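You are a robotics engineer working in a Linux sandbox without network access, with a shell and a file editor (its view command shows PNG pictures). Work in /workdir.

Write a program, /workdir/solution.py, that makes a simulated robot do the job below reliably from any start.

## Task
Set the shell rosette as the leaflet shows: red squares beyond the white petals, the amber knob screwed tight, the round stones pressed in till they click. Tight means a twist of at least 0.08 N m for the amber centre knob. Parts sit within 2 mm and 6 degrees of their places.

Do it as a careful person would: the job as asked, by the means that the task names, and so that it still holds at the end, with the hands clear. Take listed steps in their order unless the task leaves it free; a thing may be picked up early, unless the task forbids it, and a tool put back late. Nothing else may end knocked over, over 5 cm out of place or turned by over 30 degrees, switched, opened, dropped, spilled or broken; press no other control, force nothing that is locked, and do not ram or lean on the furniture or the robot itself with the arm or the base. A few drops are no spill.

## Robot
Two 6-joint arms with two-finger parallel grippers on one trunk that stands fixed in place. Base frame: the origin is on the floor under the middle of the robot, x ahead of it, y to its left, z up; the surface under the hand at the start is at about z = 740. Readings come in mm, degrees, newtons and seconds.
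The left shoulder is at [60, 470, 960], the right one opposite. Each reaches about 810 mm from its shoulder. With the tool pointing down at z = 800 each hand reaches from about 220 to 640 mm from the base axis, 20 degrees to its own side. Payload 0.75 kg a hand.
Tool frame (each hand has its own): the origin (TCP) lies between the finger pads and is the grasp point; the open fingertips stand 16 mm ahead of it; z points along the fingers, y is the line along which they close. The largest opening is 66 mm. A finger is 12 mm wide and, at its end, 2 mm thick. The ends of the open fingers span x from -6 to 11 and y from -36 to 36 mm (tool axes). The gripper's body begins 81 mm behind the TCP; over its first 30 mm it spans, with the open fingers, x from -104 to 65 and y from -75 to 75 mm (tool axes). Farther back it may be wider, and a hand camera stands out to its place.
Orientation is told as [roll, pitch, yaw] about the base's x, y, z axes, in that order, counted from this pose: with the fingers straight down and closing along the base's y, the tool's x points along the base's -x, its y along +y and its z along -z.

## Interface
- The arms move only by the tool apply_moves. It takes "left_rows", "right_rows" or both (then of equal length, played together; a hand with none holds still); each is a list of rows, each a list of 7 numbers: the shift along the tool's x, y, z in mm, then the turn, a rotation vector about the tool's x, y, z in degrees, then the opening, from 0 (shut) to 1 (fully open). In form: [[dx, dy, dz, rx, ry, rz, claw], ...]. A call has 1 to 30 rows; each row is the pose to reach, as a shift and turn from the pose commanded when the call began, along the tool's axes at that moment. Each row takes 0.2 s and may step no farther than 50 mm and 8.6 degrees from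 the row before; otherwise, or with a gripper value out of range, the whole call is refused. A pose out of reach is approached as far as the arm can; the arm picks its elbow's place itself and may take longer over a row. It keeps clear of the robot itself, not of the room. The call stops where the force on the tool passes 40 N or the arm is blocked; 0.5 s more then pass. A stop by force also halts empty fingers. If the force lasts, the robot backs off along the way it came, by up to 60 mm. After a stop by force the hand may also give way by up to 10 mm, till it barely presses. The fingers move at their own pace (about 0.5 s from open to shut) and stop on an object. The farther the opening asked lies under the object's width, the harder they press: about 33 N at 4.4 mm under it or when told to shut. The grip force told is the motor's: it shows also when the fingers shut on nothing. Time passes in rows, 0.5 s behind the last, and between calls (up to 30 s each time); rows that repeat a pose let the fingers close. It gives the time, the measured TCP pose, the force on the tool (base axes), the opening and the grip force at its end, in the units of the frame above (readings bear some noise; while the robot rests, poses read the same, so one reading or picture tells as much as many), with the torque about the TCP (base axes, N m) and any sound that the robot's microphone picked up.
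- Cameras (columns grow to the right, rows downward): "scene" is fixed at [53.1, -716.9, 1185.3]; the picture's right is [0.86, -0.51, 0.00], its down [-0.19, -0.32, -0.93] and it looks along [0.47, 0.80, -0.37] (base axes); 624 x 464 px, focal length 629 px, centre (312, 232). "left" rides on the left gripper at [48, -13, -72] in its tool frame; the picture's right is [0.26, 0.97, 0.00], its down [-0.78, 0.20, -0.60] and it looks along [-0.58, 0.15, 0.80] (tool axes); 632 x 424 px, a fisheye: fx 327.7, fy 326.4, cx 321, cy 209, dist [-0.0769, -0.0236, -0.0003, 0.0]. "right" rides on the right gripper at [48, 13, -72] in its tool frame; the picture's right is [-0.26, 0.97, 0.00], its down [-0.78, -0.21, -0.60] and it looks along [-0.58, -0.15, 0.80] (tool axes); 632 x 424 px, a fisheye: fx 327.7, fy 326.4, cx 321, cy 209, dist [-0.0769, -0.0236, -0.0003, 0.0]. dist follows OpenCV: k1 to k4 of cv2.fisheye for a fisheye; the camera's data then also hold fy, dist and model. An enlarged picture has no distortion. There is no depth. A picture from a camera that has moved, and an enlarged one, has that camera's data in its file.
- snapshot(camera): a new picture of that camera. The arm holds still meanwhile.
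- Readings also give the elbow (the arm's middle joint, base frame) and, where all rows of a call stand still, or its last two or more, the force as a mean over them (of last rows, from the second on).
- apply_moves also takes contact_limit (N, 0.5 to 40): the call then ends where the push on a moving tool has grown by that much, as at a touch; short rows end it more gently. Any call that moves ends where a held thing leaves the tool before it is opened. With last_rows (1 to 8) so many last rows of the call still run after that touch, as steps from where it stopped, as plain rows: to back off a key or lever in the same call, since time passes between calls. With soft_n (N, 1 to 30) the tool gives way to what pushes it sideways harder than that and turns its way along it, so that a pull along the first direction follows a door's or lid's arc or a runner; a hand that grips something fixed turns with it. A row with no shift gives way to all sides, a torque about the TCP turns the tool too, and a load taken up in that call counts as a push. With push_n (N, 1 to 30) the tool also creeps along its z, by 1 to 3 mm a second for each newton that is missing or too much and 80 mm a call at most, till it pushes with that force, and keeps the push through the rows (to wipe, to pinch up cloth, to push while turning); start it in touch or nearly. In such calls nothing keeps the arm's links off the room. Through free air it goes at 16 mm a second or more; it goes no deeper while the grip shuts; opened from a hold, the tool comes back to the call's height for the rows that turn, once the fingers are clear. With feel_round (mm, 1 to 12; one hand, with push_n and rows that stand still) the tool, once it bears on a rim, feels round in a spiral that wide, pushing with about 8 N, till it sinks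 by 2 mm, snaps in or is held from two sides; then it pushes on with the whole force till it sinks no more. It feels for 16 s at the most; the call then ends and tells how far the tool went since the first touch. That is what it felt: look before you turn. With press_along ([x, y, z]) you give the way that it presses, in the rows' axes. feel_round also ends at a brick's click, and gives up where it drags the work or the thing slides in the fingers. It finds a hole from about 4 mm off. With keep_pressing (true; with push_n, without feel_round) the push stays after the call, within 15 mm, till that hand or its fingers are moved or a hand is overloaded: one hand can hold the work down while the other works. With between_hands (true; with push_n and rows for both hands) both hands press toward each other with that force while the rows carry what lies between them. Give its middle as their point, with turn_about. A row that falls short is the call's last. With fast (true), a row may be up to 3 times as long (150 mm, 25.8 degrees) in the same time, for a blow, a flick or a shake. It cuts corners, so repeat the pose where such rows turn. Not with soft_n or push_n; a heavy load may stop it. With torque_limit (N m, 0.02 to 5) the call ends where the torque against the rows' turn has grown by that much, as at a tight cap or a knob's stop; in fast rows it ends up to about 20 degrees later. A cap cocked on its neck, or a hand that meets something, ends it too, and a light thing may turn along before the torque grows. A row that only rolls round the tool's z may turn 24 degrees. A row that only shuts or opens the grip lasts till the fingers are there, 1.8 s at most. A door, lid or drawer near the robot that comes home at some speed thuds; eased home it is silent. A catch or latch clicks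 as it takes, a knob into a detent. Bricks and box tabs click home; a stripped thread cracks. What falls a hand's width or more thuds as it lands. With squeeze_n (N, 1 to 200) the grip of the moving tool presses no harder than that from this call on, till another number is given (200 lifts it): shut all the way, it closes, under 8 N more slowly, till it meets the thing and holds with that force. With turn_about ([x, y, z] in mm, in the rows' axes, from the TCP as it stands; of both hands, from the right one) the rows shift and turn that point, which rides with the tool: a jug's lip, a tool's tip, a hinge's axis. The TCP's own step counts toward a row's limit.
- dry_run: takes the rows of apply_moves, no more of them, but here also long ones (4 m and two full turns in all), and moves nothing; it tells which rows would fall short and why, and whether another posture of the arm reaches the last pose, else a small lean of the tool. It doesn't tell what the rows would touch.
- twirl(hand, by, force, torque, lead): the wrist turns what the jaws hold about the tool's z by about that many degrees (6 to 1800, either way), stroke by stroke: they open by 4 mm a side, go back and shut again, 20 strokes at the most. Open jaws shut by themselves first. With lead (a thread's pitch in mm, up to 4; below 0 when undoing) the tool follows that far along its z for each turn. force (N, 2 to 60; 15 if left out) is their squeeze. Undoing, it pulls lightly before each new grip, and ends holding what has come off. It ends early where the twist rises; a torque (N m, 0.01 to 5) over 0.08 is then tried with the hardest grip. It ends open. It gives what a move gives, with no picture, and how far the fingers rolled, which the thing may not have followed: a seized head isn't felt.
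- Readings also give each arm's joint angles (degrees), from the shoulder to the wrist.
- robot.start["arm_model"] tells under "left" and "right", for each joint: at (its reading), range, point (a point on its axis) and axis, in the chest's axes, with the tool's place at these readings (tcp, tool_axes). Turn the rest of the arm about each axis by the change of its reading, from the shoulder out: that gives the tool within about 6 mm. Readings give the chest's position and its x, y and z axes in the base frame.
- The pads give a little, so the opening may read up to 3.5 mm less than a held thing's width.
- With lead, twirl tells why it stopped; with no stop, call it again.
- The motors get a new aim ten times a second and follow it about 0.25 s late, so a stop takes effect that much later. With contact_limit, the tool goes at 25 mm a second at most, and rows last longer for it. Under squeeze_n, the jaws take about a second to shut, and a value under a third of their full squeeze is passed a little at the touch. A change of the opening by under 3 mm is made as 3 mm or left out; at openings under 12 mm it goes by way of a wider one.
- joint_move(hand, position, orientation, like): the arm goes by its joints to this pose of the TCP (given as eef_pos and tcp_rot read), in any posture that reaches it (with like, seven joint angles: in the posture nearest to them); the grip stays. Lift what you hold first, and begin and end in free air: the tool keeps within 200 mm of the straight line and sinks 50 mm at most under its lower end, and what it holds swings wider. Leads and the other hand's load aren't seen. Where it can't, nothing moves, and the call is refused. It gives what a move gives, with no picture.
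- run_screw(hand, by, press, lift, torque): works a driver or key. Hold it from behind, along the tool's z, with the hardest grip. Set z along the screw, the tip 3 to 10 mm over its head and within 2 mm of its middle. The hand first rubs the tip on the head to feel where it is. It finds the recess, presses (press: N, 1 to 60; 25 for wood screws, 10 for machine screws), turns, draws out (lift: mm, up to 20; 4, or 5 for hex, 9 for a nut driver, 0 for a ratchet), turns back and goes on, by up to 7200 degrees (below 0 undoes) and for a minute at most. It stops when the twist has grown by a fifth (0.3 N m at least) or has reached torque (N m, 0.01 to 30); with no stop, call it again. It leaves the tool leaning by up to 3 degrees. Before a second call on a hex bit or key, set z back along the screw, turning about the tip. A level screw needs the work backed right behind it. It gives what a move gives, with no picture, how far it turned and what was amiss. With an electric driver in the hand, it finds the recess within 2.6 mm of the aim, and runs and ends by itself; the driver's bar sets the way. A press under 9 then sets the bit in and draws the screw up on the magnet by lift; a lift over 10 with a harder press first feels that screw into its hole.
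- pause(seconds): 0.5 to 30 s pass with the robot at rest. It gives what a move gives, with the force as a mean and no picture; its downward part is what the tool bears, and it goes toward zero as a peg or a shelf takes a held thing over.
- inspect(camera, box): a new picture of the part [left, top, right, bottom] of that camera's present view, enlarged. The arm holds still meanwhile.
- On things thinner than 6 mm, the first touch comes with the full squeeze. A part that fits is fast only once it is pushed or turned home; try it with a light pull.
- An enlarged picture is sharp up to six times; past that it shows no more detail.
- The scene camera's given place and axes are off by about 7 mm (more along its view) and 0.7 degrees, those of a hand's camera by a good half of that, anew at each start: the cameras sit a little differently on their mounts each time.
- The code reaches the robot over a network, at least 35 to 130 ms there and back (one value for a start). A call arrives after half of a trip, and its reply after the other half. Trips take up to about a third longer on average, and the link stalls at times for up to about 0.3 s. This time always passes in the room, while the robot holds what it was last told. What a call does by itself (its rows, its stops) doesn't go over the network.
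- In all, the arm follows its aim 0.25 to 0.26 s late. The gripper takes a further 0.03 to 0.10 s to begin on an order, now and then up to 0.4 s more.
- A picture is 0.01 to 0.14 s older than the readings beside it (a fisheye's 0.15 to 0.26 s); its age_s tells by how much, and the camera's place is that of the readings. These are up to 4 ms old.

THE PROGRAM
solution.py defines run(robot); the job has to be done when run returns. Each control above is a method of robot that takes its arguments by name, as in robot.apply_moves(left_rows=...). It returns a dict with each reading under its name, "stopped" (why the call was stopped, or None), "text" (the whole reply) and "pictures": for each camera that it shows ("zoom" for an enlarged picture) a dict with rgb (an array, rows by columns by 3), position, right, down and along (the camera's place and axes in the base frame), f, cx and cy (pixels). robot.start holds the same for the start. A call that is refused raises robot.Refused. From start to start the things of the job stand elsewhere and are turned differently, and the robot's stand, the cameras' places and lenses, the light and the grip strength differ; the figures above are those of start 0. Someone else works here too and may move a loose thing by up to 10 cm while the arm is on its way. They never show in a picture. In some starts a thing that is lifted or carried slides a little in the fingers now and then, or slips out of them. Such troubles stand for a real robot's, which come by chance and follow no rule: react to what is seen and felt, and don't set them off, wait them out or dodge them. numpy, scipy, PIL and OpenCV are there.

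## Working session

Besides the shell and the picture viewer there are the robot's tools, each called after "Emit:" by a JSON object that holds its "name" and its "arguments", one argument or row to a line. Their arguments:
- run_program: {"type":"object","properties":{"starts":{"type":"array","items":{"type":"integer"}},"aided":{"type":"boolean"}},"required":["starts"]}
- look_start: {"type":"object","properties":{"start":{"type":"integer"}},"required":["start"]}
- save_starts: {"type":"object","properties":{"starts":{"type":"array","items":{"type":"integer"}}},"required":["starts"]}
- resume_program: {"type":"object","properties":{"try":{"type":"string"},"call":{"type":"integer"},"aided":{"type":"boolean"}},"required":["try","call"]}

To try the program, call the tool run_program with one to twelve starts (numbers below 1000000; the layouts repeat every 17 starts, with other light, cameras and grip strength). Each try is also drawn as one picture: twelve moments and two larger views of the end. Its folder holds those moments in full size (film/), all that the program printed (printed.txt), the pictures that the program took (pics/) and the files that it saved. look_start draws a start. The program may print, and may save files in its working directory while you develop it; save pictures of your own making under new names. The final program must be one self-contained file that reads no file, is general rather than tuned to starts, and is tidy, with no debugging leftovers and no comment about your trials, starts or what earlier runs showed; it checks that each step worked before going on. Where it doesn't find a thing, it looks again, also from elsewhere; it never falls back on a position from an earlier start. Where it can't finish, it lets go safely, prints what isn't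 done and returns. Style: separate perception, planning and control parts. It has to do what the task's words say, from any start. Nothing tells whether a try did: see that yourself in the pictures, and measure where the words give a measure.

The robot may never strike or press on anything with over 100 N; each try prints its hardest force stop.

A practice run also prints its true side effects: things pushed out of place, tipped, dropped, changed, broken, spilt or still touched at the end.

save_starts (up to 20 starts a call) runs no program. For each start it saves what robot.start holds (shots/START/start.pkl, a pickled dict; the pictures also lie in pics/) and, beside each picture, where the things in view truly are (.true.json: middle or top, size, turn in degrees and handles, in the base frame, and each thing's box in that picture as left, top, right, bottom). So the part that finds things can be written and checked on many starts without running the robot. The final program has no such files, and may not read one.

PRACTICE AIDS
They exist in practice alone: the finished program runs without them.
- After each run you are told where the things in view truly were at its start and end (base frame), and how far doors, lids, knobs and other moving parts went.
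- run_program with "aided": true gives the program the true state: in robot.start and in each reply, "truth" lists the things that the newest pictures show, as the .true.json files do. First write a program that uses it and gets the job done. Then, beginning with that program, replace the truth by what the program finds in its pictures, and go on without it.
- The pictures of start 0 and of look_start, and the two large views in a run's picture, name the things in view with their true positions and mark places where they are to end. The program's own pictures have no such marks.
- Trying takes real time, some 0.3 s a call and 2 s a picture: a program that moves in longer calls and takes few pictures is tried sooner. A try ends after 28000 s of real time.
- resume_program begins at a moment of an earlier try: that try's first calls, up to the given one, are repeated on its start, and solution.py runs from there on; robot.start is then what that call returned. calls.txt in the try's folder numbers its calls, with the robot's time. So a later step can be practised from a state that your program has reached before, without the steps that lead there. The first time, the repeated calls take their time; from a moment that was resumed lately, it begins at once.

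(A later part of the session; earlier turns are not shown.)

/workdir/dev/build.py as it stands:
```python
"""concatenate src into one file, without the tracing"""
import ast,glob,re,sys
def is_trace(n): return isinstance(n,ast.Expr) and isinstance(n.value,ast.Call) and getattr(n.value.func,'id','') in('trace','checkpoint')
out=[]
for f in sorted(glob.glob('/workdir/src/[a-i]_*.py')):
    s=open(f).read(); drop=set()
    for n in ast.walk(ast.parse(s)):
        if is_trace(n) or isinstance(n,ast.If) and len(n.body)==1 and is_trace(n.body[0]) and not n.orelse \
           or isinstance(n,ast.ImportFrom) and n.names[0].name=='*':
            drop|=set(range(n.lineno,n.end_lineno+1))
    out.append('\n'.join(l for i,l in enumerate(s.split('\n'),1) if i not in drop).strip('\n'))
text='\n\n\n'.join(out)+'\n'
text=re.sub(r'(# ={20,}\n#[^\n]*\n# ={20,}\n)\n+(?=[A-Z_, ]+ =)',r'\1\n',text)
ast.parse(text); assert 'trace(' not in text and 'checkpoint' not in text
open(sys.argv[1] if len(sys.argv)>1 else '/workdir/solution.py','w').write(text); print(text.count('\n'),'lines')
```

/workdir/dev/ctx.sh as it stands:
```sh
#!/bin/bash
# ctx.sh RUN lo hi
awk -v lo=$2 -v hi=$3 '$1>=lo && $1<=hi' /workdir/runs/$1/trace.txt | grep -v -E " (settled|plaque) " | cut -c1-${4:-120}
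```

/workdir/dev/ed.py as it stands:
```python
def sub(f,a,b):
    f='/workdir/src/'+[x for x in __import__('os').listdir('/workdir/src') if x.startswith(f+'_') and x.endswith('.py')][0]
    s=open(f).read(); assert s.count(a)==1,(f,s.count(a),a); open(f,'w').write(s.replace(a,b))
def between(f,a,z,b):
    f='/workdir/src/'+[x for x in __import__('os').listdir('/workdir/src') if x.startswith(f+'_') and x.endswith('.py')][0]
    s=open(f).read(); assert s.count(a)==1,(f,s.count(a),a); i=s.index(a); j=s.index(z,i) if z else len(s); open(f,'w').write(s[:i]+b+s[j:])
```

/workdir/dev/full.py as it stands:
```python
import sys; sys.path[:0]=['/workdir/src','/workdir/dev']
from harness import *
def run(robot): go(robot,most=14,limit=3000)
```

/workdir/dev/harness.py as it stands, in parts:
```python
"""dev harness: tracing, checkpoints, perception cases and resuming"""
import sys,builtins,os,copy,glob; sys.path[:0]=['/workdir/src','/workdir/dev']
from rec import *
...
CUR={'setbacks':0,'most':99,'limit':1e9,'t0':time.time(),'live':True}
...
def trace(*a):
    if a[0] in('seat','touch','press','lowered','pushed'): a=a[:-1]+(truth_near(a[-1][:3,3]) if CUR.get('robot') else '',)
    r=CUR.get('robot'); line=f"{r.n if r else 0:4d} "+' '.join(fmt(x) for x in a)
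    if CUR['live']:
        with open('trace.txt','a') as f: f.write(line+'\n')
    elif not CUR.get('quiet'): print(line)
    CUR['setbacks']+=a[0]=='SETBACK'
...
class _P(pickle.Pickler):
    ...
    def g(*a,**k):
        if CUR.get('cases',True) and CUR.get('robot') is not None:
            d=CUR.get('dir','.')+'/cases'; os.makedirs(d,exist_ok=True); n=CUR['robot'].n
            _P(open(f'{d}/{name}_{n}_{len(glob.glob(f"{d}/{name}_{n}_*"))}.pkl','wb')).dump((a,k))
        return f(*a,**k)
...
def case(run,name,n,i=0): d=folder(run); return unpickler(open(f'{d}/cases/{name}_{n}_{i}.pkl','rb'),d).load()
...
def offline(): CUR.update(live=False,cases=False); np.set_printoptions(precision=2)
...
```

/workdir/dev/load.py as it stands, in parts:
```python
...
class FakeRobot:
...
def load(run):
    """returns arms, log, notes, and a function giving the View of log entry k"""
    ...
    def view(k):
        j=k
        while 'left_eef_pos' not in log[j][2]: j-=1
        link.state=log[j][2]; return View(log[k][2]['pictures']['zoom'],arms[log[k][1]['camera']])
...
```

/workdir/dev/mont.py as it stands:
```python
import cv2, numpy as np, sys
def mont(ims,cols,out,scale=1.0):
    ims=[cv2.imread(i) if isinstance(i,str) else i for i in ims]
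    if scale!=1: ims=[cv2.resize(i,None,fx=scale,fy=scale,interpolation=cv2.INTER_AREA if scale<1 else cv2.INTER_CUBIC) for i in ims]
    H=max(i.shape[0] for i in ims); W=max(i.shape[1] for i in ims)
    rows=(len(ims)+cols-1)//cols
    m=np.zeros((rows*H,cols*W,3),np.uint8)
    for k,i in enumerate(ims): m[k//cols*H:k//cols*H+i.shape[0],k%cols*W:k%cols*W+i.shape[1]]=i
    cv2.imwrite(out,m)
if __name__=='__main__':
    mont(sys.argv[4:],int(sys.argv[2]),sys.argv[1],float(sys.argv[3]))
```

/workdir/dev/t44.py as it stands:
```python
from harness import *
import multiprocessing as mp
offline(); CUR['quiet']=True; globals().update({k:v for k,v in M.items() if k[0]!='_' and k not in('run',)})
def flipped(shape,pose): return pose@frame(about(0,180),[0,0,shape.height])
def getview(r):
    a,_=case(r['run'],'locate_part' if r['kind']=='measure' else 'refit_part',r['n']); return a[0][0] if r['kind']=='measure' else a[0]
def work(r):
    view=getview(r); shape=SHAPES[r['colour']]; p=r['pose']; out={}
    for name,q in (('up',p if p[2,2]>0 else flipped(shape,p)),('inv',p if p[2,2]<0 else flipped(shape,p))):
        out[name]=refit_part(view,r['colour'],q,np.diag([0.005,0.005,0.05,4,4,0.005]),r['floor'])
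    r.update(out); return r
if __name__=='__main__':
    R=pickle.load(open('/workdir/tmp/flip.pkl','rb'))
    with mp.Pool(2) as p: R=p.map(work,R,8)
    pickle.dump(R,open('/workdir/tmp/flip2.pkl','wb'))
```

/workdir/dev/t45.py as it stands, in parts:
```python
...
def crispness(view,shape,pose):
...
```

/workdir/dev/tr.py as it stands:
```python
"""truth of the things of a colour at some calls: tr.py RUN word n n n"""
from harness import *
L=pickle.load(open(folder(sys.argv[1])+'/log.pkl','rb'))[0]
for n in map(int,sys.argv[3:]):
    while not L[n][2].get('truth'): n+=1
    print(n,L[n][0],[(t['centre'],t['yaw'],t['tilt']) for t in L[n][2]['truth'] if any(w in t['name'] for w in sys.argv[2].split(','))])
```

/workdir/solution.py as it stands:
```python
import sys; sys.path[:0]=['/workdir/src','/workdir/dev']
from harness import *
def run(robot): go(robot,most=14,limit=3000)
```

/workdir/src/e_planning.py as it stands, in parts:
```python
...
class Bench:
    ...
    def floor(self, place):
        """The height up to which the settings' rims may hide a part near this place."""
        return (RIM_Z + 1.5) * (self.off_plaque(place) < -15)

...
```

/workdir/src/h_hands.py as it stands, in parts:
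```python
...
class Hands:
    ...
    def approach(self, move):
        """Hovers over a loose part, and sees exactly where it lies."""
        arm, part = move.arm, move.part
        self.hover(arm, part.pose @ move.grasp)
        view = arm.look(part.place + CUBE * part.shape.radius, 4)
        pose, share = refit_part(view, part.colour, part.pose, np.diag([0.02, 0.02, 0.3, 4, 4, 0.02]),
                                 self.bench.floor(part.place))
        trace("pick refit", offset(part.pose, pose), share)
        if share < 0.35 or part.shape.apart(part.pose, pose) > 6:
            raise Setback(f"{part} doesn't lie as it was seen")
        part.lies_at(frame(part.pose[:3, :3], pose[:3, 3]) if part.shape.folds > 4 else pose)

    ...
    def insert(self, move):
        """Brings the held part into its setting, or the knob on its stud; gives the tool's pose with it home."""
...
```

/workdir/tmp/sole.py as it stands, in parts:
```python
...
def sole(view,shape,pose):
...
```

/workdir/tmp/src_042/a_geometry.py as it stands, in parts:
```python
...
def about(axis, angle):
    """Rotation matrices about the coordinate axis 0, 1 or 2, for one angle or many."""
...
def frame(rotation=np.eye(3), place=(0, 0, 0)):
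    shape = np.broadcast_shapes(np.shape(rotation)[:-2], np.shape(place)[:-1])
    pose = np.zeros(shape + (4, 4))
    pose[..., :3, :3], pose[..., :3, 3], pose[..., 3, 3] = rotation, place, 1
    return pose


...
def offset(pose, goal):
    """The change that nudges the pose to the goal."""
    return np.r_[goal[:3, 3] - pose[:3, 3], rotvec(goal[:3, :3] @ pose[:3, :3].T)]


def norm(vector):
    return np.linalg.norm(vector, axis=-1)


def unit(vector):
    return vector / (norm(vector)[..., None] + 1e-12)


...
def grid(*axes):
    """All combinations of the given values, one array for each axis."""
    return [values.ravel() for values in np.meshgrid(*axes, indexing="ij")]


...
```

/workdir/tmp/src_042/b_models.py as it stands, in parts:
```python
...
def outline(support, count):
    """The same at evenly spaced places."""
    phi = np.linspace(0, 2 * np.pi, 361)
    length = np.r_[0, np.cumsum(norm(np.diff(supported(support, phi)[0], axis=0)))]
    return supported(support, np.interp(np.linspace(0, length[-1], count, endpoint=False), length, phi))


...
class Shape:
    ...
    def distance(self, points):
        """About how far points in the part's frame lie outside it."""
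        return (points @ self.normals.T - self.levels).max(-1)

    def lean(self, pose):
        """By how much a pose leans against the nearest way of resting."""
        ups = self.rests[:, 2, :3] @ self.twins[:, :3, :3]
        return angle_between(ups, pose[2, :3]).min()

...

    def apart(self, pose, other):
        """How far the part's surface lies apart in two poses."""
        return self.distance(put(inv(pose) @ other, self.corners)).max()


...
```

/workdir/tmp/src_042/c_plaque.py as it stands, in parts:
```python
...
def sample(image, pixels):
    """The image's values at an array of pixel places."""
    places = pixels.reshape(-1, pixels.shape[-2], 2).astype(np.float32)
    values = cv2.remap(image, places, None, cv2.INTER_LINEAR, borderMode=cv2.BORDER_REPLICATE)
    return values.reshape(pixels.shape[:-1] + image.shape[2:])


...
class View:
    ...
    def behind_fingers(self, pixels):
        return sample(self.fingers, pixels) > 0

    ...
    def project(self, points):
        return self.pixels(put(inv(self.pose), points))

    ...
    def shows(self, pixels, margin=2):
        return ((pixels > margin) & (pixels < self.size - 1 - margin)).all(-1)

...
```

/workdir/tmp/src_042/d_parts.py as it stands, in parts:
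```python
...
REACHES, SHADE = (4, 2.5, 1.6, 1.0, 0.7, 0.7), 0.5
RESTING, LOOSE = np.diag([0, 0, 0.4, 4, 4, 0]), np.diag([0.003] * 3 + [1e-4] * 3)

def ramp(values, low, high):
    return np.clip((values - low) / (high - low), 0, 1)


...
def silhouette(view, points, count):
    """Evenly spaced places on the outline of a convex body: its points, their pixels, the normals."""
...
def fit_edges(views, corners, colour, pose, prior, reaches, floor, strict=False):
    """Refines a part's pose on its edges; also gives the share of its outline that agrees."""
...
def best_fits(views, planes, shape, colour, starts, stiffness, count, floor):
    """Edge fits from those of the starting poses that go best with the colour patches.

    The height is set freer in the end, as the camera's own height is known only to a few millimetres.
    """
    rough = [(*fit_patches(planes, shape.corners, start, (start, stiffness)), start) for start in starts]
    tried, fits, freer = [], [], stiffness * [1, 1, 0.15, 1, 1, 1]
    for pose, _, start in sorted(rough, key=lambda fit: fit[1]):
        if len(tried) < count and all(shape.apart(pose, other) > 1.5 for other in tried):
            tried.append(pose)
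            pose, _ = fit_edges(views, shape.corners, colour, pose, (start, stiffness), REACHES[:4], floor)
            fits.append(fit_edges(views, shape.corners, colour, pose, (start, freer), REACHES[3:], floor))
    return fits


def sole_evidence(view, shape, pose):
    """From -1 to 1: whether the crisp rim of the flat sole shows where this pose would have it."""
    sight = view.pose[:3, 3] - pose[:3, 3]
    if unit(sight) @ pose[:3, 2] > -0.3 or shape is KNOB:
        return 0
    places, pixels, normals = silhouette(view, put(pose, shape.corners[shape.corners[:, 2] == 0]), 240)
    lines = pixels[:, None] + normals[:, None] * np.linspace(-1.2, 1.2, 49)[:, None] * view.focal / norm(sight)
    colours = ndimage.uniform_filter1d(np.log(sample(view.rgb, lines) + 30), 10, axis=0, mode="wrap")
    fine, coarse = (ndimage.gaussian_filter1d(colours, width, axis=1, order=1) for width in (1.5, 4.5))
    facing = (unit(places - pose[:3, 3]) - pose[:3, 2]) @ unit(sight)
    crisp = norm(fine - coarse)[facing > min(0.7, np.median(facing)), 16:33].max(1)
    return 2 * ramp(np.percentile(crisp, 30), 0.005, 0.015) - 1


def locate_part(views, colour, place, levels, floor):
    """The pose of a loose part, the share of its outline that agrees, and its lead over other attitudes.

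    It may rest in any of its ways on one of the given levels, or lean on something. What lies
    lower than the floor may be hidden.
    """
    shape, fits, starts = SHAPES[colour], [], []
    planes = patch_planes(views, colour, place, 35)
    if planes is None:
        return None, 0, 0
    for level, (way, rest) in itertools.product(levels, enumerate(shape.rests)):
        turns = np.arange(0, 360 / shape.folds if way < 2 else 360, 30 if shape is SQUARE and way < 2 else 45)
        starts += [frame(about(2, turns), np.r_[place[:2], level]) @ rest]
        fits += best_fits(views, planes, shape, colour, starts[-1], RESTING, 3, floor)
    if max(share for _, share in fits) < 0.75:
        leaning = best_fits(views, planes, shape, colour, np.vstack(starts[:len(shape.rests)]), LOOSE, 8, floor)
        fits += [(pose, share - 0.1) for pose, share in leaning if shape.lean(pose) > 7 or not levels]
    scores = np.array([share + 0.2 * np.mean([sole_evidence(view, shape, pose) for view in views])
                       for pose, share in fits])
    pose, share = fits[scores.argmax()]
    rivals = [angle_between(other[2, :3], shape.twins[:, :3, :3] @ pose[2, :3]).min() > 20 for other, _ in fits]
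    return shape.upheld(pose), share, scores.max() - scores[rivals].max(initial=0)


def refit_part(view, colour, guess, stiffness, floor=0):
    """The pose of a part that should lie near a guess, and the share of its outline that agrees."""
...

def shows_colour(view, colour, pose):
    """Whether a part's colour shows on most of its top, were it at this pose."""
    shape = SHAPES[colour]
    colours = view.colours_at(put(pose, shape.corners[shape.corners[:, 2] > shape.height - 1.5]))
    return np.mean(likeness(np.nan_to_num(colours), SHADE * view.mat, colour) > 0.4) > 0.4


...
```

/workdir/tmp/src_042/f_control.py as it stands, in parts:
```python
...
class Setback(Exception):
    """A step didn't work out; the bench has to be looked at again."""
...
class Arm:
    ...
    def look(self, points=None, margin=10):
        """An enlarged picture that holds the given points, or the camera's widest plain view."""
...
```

```bash
cd /workdir; cat > dev/t46.py <<'E'
import pickle,numpy as np
R=pickle.load(open('/workdir/tmp/flip2.pkl','rb')); F=pickle.load(open('/workdir/tmp/flipF.pkl','rb'))
np.set_printoptions(precision=3,suppress=True,linewidth=200)
inv=np.array([r['inverted'] for r in R]); kind=np.array([r['kind'] for r in R]); col=np.array([r['colour'] for r in R])
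for name,S in (('crisp/std',np.log(F[:,1]/F[:,3])),('crisp/high',np.log(F[:,1]/F[:,4])),('1/std',-np.log(F[:,3]))):
    print(name)
    for ks in (('measure','pick'),('in',),('seat',)):
        k=np.isin(kind,ks)
        print('  ',ks,'inv',np.sort(S[k&inv])[:12].round(2),'up',np.sort(S[k&~inv&np.isfinite(S)])[::-1][:10].round(2))
S=np.log(F[:,1]/F[:,3]); k=np.isin(kind,('measure','pick'))
for i in np.flatnonzero(k&((inv&(S<2.9))|(~inv&(S>2.3)))): print(R[i]['run'],R[i]['n'],kind[i],col[i],inv[i],round(S[i],2),F[i],round(R[i]['up'][1],2),round(R[i]['inv'][1],2))
E
python3 dev/t46.py
```

```text
crisp/std
   ('measure', 'pick') inv [1.66 2.21 2.33 2.5  2.57 2.59 2.6  2.61 2.68 2.76 3.05 3.07] up [2.86 2.8  2.78 2.74 2.69 2.58 2.58 2.57 2.55 2.5 ]
   ('in',) inv [2.03 2.38 2.47 2.84] up [3.77 2.3  2.08 2.   1.91 1.87 1.75 1.71 1.69 1.69]
   ('seat',) inv [2.97] up [2.85 2.44 2.43 2.43 2.39 2.32 2.32 2.31 2.31 2.31]
crisp/high
   ('measure', 'pick') inv [0.13 1.25 1.3  1.47 1.63 1.65 1.68 1.77 1.91 1.91 1.94 2.03] up [2.08 1.63 1.53 1.36 1.32 1.32 1.29 1.29 1.26 1.25]
   ('in',) inv [1.19 1.41 1.55 1.85] up [2.76 1.5  1.37 1.23 1.12 0.93 0.93 0.9  0.86 0.85]
   ('seat',) inv [1.97] up [1.72 1.68 1.51 1.51 1.5  1.47 1.47 1.27 1.25 1.21]
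1/std
   ('measure', 'pick') inv [2.15 2.59 2.91 2.94 3.   3.03 3.03 3.05 3.08 3.1  3.15 3.19] up [4.31 4.04 3.97 3.95 3.92 3.91 3.86 3.85 3.82 3.81]
   ('in',) inv [1.73 2.03 2.29 2.72] up [2.77 2.73 2.7  2.61 2.56 2.55 2.35 2.3  2.24 2.23]
   ('seat',) inv [3.61] up [3.98 3.82 3.8  3.77 3.76 3.76 3.74 3.72 3.69 3.67]
028_start1 811 pick teal False 2.36 [-0.147  0.71   0.418  0.067  0.253] 0.93 0.79
028_start11 546 pick teal False 2.49 [-0.015  0.75   0.293  0.062  0.288] 0.95 0.93
029_start29 642 pick teal False 2.57 [-0.018  0.81   0.406  0.062  0.232] 0.99 0.97
029_start31 290 pick white False 2.3 [-0.002  0.278  0.274  0.028  0.108] 0.97 0.97
036_start37 467 pick teal False 2.74 [-0.006  0.617  0.368  0.04   0.17 ] 0.95 0.95
036_start37 850 pick blue False 2.34 [-0.155  0.664  0.231  0.064  0.243] 0.96 0.81
036_start41 450 pick pink True 2.6 [0.011 1.564 0.526 0.116 0.307] 0.95 0.96
036_start43 1348 measure white True 2.59 [-0.151  0.137  0.041  0.01   0.026] 0.84 0.69
036_start43 1396 pick white True 2.5 [0.038 0.389 0.175 0.032 0.106] 0.81 0.85
036_start43 1410 pick white True 1.66 [-0.003  0.134  0.149  0.025  0.118] 0.79 0.78
036_start46 619 pick teal False 2.58 [-0.007  0.845  0.354  0.064  0.263] 0.98 0.98
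036_start46 640 pick teal False 2.5 [0.013 0.551 0.294 0.045 0.212] 0.89 0.9
036_start52 93 pick teal False 2.37 [-0.035  0.901  0.358  0.084  0.351] 0.94 0.91
038_start58 456 pick teal False 2.49 [0.04  0.616 0.296 0.051 0.192] 0.87 0.91
038_start58 560 pick teal False 2.86 [-0.053  0.607  0.123  0.035  0.168] 0.99 0.93
038_start59 265 pick white False 2.35 [-0.006  0.267  0.263  0.025  0.081] 0.97 0.97
039_start64 288 measure white True 2.61 [0.067 0.241 0.114 0.018 0.036] 0.89 0.96
039_start64 538 pick teal False 2.33 [-0.062  0.815  0.343  0.079  0.398] 0.92 0.85
039_start65 507 pick teal False 2.41 [-0.059  0.753  0.341  0.067  0.418] 0.94 0.88
039_start69 932 pick blue False 2.55 [-0.2    0.777  0.286  0.06   0.206] 0.96 0.76
040_start75 536 pick teal False 2.78 [-0.008  0.69   0.356  0.043  0.135] 0.95 0.94
040_start76 734 pick red False 2.32 [-0.117  1.374  0.669  0.134  0.463] 0.82 0.71
040_start77 555 pick teal False 2.42 [0.005 0.741 0.376 0.066 0.279] 0.89 0.9
040_start84 498 measure pink True 2.21 [0.254 0.281 0.138 0.031 0.08 ] 0.63 0.88
040_start84 579 measure pink True 2.76 [0.304 0.435 0.102 0.028 0.064] 0.61 0.91
040_start84 599 measure pink True 2.68 [0.311 0.397 0.1   0.027 0.067] 0.58 0.89
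040_start84 636 measure pink True 2.57 [0.252 0.398 0.147 0.031 0.074] 0.65 0.9
040_start84 638 measure pink True 2.33 [0.257 0.308 0.139 0.03  0.071] 0.63 0.89
041_start85 453 pick teal False 2.69 [-0.043  0.78   0.252  0.053  0.208] 0.93 0.88
041_start86 110 pick teal False 2.45 [-0.025  0.761  0.333  0.066  0.311] 0.94 0.91
041_start92 460 pick teal False 2.34 [-0.045  0.483  0.308  0.046  0.124] 0.98 0.93
042_start104 113 measure teal False 2.42 [-0.103  0.369  0.212  0.033  0.156] 0.94 0.84
045_start107 525 pick teal False 2.47 [-0.003  0.889  0.382  0.075  0.271] 0.99 0.98
045_start109 510 pick teal False 2.8 [-0.039  0.735  0.361  0.045  0.092] 0.98 0.94
045_start113 703 pick blue False 2.58 [-0.176  0.848  0.262  0.064  0.184] 0.97 0.8
```

```bash
cd /workdir; cat > dev/t46.py <<'E'
import pickle,numpy as np
from scipy.optimize import minimize
R=pickle.load(open('/workdir/tmp/flip2.pkl','rb')); F=pickle.load(open('/workdir/tmp/flipF.pkl','rb'))
np.set_printoptions(precision=2,suppress=True,linewidth=200)
inv=np.array([r['inverted'] for r in R]); kind=np.array([r['kind'] for r in R]); col=np.array([r['colour'] for r in R])
k=np.isin(kind,('measure','pick'))&np.isfinite(F).all(1); X=np.c_[F[:,0],np.log(F[:,1:]),np.ones(len(F))]
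for use in ([0,1,2,3,4,5],[0,1,4,5],[0,1,3,5],[0,1,2,5],[1,4,5],[1,2,5]):
    A=X[k][:,use]; y=inv[k]*2-1
    w=minimize(lambda w:(np.logaddexp(0,-y*(A@w))*np.where(y>0,3,1)).sum()+0.01*w@w,np.zeros(len(use))); s=A@w.x
    print(use,w.x,round(w.fun,1),'\n   inv',np.sort(s[y>0])[:9],'up',np.sort(s[y<0])[::-1][:9],np.percentile(s[y<0],[50,90,95]))
for a in (1,1.5,2):
  s=X[:,1]-a*X[:,4]
  print(a,'inv',np.percentile(s[k&inv],[0,1,2,5,10,25,50]),'up',np.percentile(s[k&~inv],[50,75,90,95,98,99,100]))
E
python3 dev/t46.py
```

```text
[0, 1, 2, 3, 4, 5] [13.74  3.4  -3.36  2.05 -4.07 -4.96] 29.7 
   inv [-4.25 -0.73  0.29  2.33  2.71  3.53  3.73  3.8   4.02] up [ 0.52  0.25  0.04 -0.8  -0.8  -1.17 -1.2  -1.33 -1.39] [-6.94 -3.98 -3.15]
[0, 1, 4, 5] [11.96  3.53 -4.77 -7.85] 35.4 
   inv [-4.78 -0.52 -0.03  0.65  1.66  2.72  2.95  3.7   3.81] up [ 1.98  0.29 -0.36 -0.62 -0.99 -1.   -1.04 -1.06 -1.2 ] [-7.3  -3.86 -2.72]
[0, 1, 3, 5] [ 13.24   4.24  -5.96 -16.85] 40.9 
   inv [-3.56 -1.99 -0.    0.19  1.67  1.84  2.01  2.46  2.89] up [ 0.33  0.27  0.23 -0.18 -0.6  -0.67 -0.69 -0.75 -0.97] [-7.13 -3.42 -2.26]
[0, 1, 2, 5] [15.27  4.03 -5.9  -7.21] 41.0 
   inv [-4.13 -1.45 -0.15  0.9   1.09  1.3   1.52  3.15  3.26] up [ 2.32  0.91  0.55  0.25 -0.42 -0.57 -0.73 -1.15 -1.16] [-7.2  -3.43 -2.57]
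[1, 4, 5] [ 4.21 -5.47 -8.71] 44.3 
   inv [-5.47 -0.41 -0.37 -0.27  0.83  1.61  1.94  2.15  2.78] up [ 3.06  0.78  0.68 -0.13 -0.35 -0.39 -0.54 -0.87 -1.05] [-7.34 -3.62 -2.36]
[1, 2, 5] [ 4.75 -7.17 -8.62] 56.4 
   inv [-4.52 -1.89 -0.6  -0.42 -0.05  0.2   0.74  1.15  2.68] up [ 4.04  1.31  1.12  0.55  0.22  0.13  0.08  0.03 -0.06] [-7.24 -2.82 -2.09]
1 inv [0.13 1.25 1.31 1.65 1.96 2.72 3.36] up [-0.04  0.32  0.71  0.94  1.18  1.29  2.08]
1.5 inv [1.2  2.22 2.43 2.94 3.47 4.27 5.11] up [0.58 1.05 1.58 1.92 2.24 2.39 3.28]
2 inv [2.27 2.83 3.56 4.15 4.64 5.81 6.84] up [1.14 1.79 2.56 3.06 3.44 3.64 4.77]
```

```bash
cd /workdir; cp -r src tmp/src_045; cat > /tmp/e.py <<'E'
import sys; sys.path.insert(0,'/workdir/dev')
from ed import *
between('d','def sole_evidence','def locate_part','''def crispness(view, pose, ring):
    """How sharp an edge runs along those sides of a sole's ring that have the part's wall beside them."""
    sight = view.pose[:3, 3] - pose[:3, 3]
    places, pixels, normals = silhouette(view, put(pose, ring), 240)
    lines = pixels[:, None] + normals[:, None] * np.linspace(-1.2, 1.2, 49)[:, None] * view.focal / norm(sight)
    colours = ndimage.uniform_filter1d(np.log(sample(view.rgb, lines) + 30), 10, axis=0, mode="wrap")
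    fine, coarse = (ndimage.gaussian_filter1d(colours, width, axis=1, order=1) for width in (1.5, 4.5))
    facing = (unit(places - pose[:3, 3]) - pose[:3, 2]) @ unit(sight)
    return np.percentile(norm(fine - coarse)[facing > min(0.7, np.median(facing)), 16:33].max(1), 30)


def gleam(view, pixels):
    """By how much the brightest of some pixels outshine an even slope of light over them all."""
    light = np.log(sample(cv2.GaussianBlur(view.rgb, (0, 0), 1.5), pixels)[:, 1] + 10)
    terms = np.c_[pixels, np.ones(len(pixels))]
    return np.percentile(light - terms @ np.linalg.lstsq(terms, light)[0], 99.5)


def sole_evidence(view, shape, pose):
    """From -1 to 1: whether the sole shows where this pose would have it: crisply edged, and flat unlike the dome."""
    if unit(view.pose[:3, 3] - pose[:3, 3]) @ pose[:3, 2] > -0.3 or shape is KNOB:
        return 0
    face = np.transpose(grid(np.arange(-20, 20, 0.5), np.arange(-10, 10, 0.5), [0]))
    pixels = view.project(put(pose, face[shape.distance(face + shape.waist * EZ) < -2.6]))
    free = view.shows(pixels) & ~view.behind_fingers(pixels)
    if free.mean() < 0.5:
        return 0
    crisp = crispness(view, pose, shape.corners[shape.corners[:, 2] == 0])
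    return 2 * ramp(np.log(crisp + 1e-6) - 1.5 * np.log(gleam(view, pixels[free]) + 1e-3), -3.4, -1.0) - 1


''')
E
python3 /tmp/e.py; cat > dev/t47.py <<'E'
"""regression of locate_part on recorded cases: t47.py TAG [srcdir]"""
import sys
from harness import *
import multiprocessing as mp, random
offline(); CUR['quiet']=True; g=M
def work(r):
    try: a,_=case(r[0],'locate_part',r[1])
    except Exception: return None
    pose,share,lead=g['locate_part'](*a)
    return None if pose is None else (round(np.degrees(np.arccos(np.clip(pose[2,2],-1,1)))),round(share,2),round(lead,2),round(g['SHAPES'][r[2]].lean(pose)))
if __name__=='__main__':
    random.seed(2); rows=[r for r in pickle.load(open('/workdir/tmp/meas.pkl','rb')) if int(r[0][:3])>=36]
    rows=[r for r in rows if r[7]>45 or r[6]>45 or random.random()<0.25]
    with mp.Pool(2) as p: R=p.map(work,rows,4)
    pickle.dump(list(zip(rows,R)),open(f'/workdir/tmp/loc_{sys.argv[1]}.pkl','wb')); print(len(rows))
E
time OMP_NUM_THREADS=1 timeout 575 python3 dev/t47.py new
```

```text
591
real	1m7.654s
user	2m11.066s
sys	0m1.898s
```

```bash
cd /workdir; cp src/d_parts.py /tmp/d_new.py; cp tmp/src_045/d_parts.py src/d_parts.py; OMP_NUM_THREADS=1 python3 dev/t47.py old; cp /tmp/d_new.py src/d_parts.py; cat > dev/t48.py <<'E'
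import pickle,sys,numpy as np
O,N=(pickle.load(open(f'/workdir/tmp/loc_{t}.pkl','rb')) for t in sys.argv[1:3])
def stats(D):
    acc=[(r,x) for r,x in D if x and x[1]>=0.45 and x[2]>0.12 and (r[3]>1 or x[3]<4)]
    return len(acc),[(r[0],r[1],r[2],r[3],r[7],x) for r,x in acc if abs(x[0]-r[7])>30]
for D in (O,N):
    n,bad=stats(D); print('accepted',n,'wrong',len(bad)); [print('   ',*b) for b in bad]
for lo,hi in ((0,20),(60,120),(160,181)):
    print(lo,[np.percentile([x[2]*(1 if abs(x[0]-r[7])<30 else -1) for r,x in D if x and lo<=r[7]<hi and x[1]>0.6],[2,5,10,25,50]).round(2).tolist() for D in (O,N)])
for (r,o),(_,n) in zip(O,N):
    if o and n and abs(o[0]-r[7])<=30<abs(n[0]-r[7]): print('worse',r[:4],r[7],o,n)
E
python3 dev/t48.py old new
```

```text
591
accepted 503 wrong 11
    036_start43 1348 white 1 175 (0, np.float64(0.82), np.float64(0.27), 0)
    036_start43 1370 white 1 175 (0, np.float64(0.88), np.float64(0.4), 0)
    036_start43 1394 white 1 175 (0, np.float64(0.85), np.float64(0.26), 0)
    036_start43 1408 white 1 170 (0, np.float64(0.86), np.float64(0.26), 0)
    038_start57 235 white 1 0 (180, np.float64(0.83), np.float64(0.32), 0)
    039_start64 288 white 1 180 (0, np.float64(0.89), np.float64(0.13), 0)
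    040_start84 616 pink 2 180 (0, np.float64(0.95), np.float64(0.14), 0)
    040_start84 620 pink 1 180 (0, np.float64(0.9), np.float64(0.15), 0)
    040_start84 630 pink 2 180 (0, np.float64(0.94), np.float64(0.14), 0)
    041_start91 250 white 1 0 (180, np.float64(0.85), np.float64(0.33), 0)
    042_start97 738 white 1 0 (180, np.float64(0.71), np.float64(0.13), 0)
accepted 538 wrong 3
    038_start57 235 white 1 0 (180, np.float64(0.83), np.float64(0.32), 0)
    041_start91 250 white 1 0 (180, np.float64(0.85), np.float64(0.33), 0)
    042_start97 738 white 1 0 (180, np.float64(0.71), np.float64(0.13), 0)
0 [[-0.01, 0.15, 0.2, 0.23, 0.27], [-0.04, 0.13, 0.19, 0.23, 0.27]]
60 [[0.17, 0.34, 0.41, 0.45, 0.53], [0.19, 0.32, 0.39, 0.43, 0.51]]
160 [[-0.27, -0.22, -0.13, -0.07, 0.03], [0.04, 0.13, 0.17, 0.24, 0.28]]
worse ('036_start47', 336, 'white', 1) 18 (18, np.float64(0.88), np.float64(0.19), 18) (162, np.float64(0.76), np.float64(0.07), 18)
worse ('039_start62', 312, 'white', 1) 24 (23, np.float64(0.87), np.float64(0.2), 23) (157, np.float64(0.88), np.float64(0.04), 23)
worse ('045_start108', 303, 'white', 1) 0 (0, np.float64(0.95), np.float64(0.21), 0) (180, np.float64(0.93), np.float64(0.02), 0)
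```

```bash
cd /workdir; python3 - <<'E'
import sys; sys.path.insert(0,'dev')
from mont import mont
mont([f'/workdir/runs/{r}/v/{n}.png' for r,n in (('038_start57',235),('041_start91',250),('036_start47',336),('039_start62',312),('045_start108',303),('036_start43',1410))],3,'/workdir/tmp/a.png',0.6)
E
python3 dev/tr.py 038_start57 white 235; python3 dev/tr.py 041_start91 white 250; bash dev/ctx.sh 041_start91 248 276 120 | grep -E "===|measure|plan"
```

```text
235 inspect [([464.0, 383.0, 757.0], 5.0, 0), ([385.0, 414.0, 757.0], 152.0, 0), ([585.0, 365.0, 757.0], -3.0, 0)]
250 inspect [([465.0, 382.0, 757.0], 5.0, 0), ([386.0, 413.0, 757.0], 152.0, 0), ([586.0, 364.0, 757.0], -3.0, 0)]
 248 ==== white [476.3 378.8 757.7] 0 3
 250 measure white 1 0.85 0.33 [474.8 378.4 761.6] [0.0 -0.0 -1.0] 0.01
 250 plan left False tilt 0.01 0.00
 263 ==== white [394.6 413.3 757.7] 0 3
 265 measure: no patch
 267 measure: no patch
 271 ==== white [318.6 378.4 757.7] 0 3
 273 measure white 1 0.53 0.08 [315.3 383.6 747.9] [0.9 -0.5 0.2] 43.85
 276 measure white 2 0.96 0.65 [323.6 375.9 748.5] [0.0 0.0 1.0] 0.02
 276 plan left True tilt 10.02 10.00
```

View /workdir/tmp/a.png

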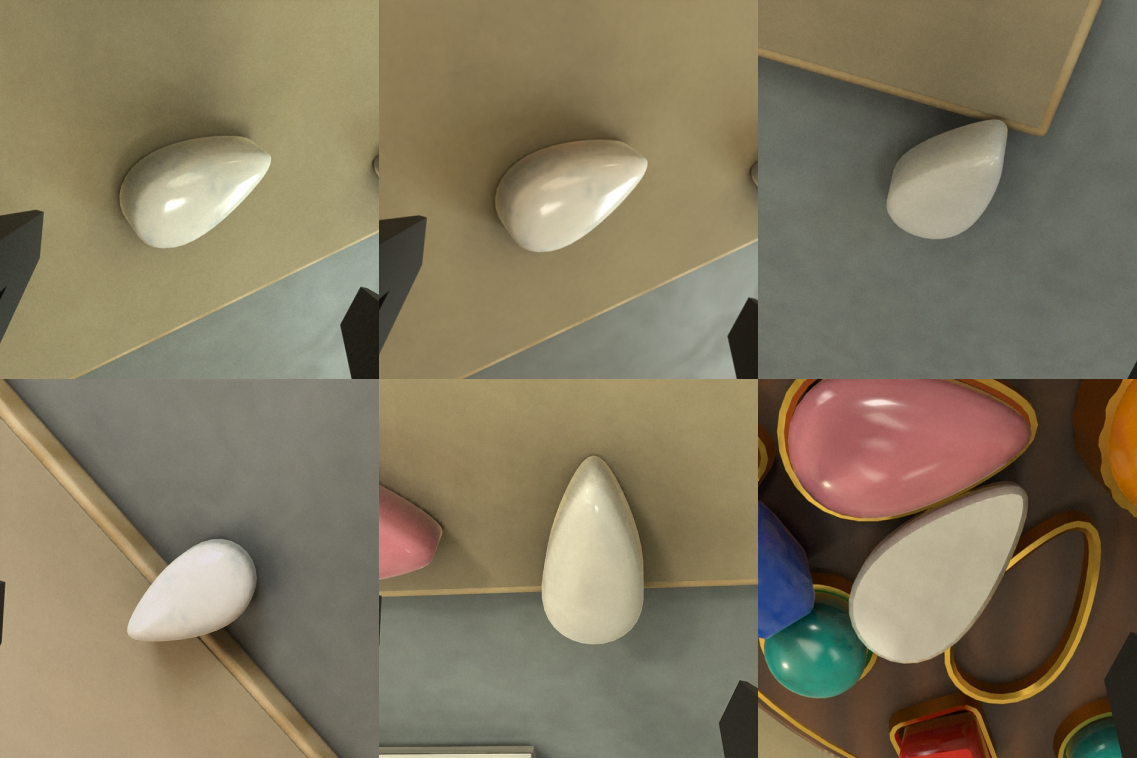

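```bash
cd /workdir; cat > /tmp/e.py <<'E'
import sys; sys.path.insert(0,'/workdir/dev')
from ed import *
sub('b','''    def apart(self, pose, other):''','''    def overturned(self, pose):
        """The pose in which the part takes up the same room with its sole and its dome exchanged."""
        return pose @ frame(about(0, 180), self.height * EZ)

    def apart(self, pose, other):''')
sub('d','''        fits += [(pose, share - 0.1) for pose, share in leaning if shape.lean(pose) > 7 or not levels]
    scores = np.array([share + 0.2 * np.mean([sole_evidence(view, shape, pose) for view in views])
                       for pose, share in fits])
''','''        fits += [(pose, share - 0.1) for pose, share in leaning if shape.lean(pose) > 7 or not levels]
    pose, share = fit_overturned(views, colour, max(fits, key=lambda fit: fit[1])[0], floor)
    fits.append((pose, share - 0.1 * (shape.lean(pose) > 7 or not levels)))
    scores = np.array([share + 0.2 * np.mean([sole_evidence(view, shape, pose) for view in views])
                       for pose, share in fits])
''')
sub('d','''def locate_part(views''','''def fit_overturned(views, colour, pose, floor):
    """The edge fit of a part that lies the other way round than at this pose, with much the same outline."""
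    shape, start = SHAPES[colour], SHAPES[colour].overturned(pose)
    return fit_edges(views, shape.corners, colour, start, (start, FREER), REACHES[1:], floor)


def locate_part(views''')
sub('d','''RESTING, LOOSE = np.diag([0, 0, 0.4, 4, 4, 0]), np.diag([0.003] * 3 + [1e-4] * 3)''','''RESTING, FREER = np.diag([0, 0, 0.4, 4, 4, 0]), np.diag([0, 0, 0.06, 4, 4, 0])
LOOSE = np.diag([0.003] * 3 + [1e-4] * 3)''')
sub('d','''    tried, fits, freer = [], [], stiffness * [1, 1, 0.15, 1, 1, 1]
''','''    tried, fits, freer = [], [], stiffness * [1, 1, 0.15, 1, 1, 1]
''')
sub('d','''def shows_colour(view''','''def shows_sole(view, colour, pose, floor):
    """Whether a part that is taken to stand upright at this pose rather shows its sole."""
    return sole_evidence(view, SHAPES[colour], fit_overturned([view], colour, pose, floor)[0]) > 0.4


def shows_colour(view''')
sub('h','''        view = arm.look(part.place + CUBE * part.shape.radius, 4)
        pose, share = refit_part(view, part.colour, part.pose, np.diag([0.02, 0.02, 0.3, 4, 4, 0.02]),
                                 self.bench.floor(part.place))
        trace("pick refit", offset(part.pose, pose), share)
        if share < 0.35 or part.shape.apart(part.pose, pose) > 6:
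            raise Setback(f"{part} doesn't lie as it was seen")
''','''        view, floor = arm.look(part.place + CUBE * part.shape.radius, 4), self.bench.floor(part.place)
        pose, share = refit_part(view, part.colour, part.pose, np.diag([0.02, 0.02, 0.3, 4, 4, 0.02]), floor)
        trace("pick refit", offset(part.pose, pose), share)
        if share < 0.35 or part.shape.apart(part.pose, pose) > 6:
            raise Setback(f"{part} doesn't lie as it was seen")
        if move.seat is not None and shows_sole(view, part.colour, pose, floor):
            raise Setback(f"{part} seems to lie upside down")
''')
E
python3 /tmp/e.py; OMP_NUM_THREADS=1 python3 dev/t47.py new2; python3 dev/t48.py old new2 | tail -n +13 | sed 's/np.float64//g'
cat > dev/t49.py <<'E'
from t44 import *
def f(r):
    v=getview(r); p=r['up'][0]
    return sole_evidence(v,SHAPES[r['colour']],fit_overturned([v],r['colour'],p,r['floor'])[0])
if __name__=='__main__':
    R=[r for r in pickle.load(open('/workdir/tmp/flip2.pkl','rb')) if r['kind'] in('pick','measure')]
    with mp.Pool(2) as p: E=np.array(p.map(f,R,8))
    inv=np.array([r['inverted'] for r in R]); print('inv',inv.sum(),np.sort(E[inv])[:14]); print('up',(~inv).sum(),np.sort(E[~inv])[::-1][:10])
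E
OMP_NUM_THREADS=1 python3 dev/t49.py
```

```text
591
accepted 539 wrong 0
0 [[-0.01, 0.15, 0.2, 0.23, 0.27], [-0.03, 0.13, 0.19, 0.22, 0.27]]
60 [[0.17, 0.34, 0.41, 0.45, 0.53], [0.19, 0.32, 0.39, 0.43, 0.5]]
160 [[-0.27, -0.22, -0.13, -0.07, 0.03], [0.07, 0.13, 0.17, 0.22, 0.27]]
worse ('036_start47', 336, 'white', 1) 18 (18, (0.88), (0.19), 18) (162, (0.76), (0.07), 18)
worse ('036_start51', 948, 'red', 2) 4 (0, (0.36), (0.02), 0) (90, (0.37), (0.01), 0)
worse ('039_start62', 312, 'white', 1) 24 (23, (0.87), (0.2), 23) (157, (0.88), (0.04), 23)
worse ('045_start108', 303, 'white', 1) 0 (0, (0.95), (0.21), 0) (180, (0.96), (0.04), 0)
inv 104 [-0.99 -0.15  0.08  0.31  0.45  0.48  0.59  0.72  0.72  0.79  0.86  0.95  0.98  1.  ]
up 660 [ 0.61  0.45  0.13  0.13  0.09  0.08  0.07  0.04  0.01 -0.04]
```

```bash
cd /workdir; python3 dev/build.py >/dev/null; awk 'length>120' solution.py | head; cp dev/full.py solution.py
```

```text
(no output)
```

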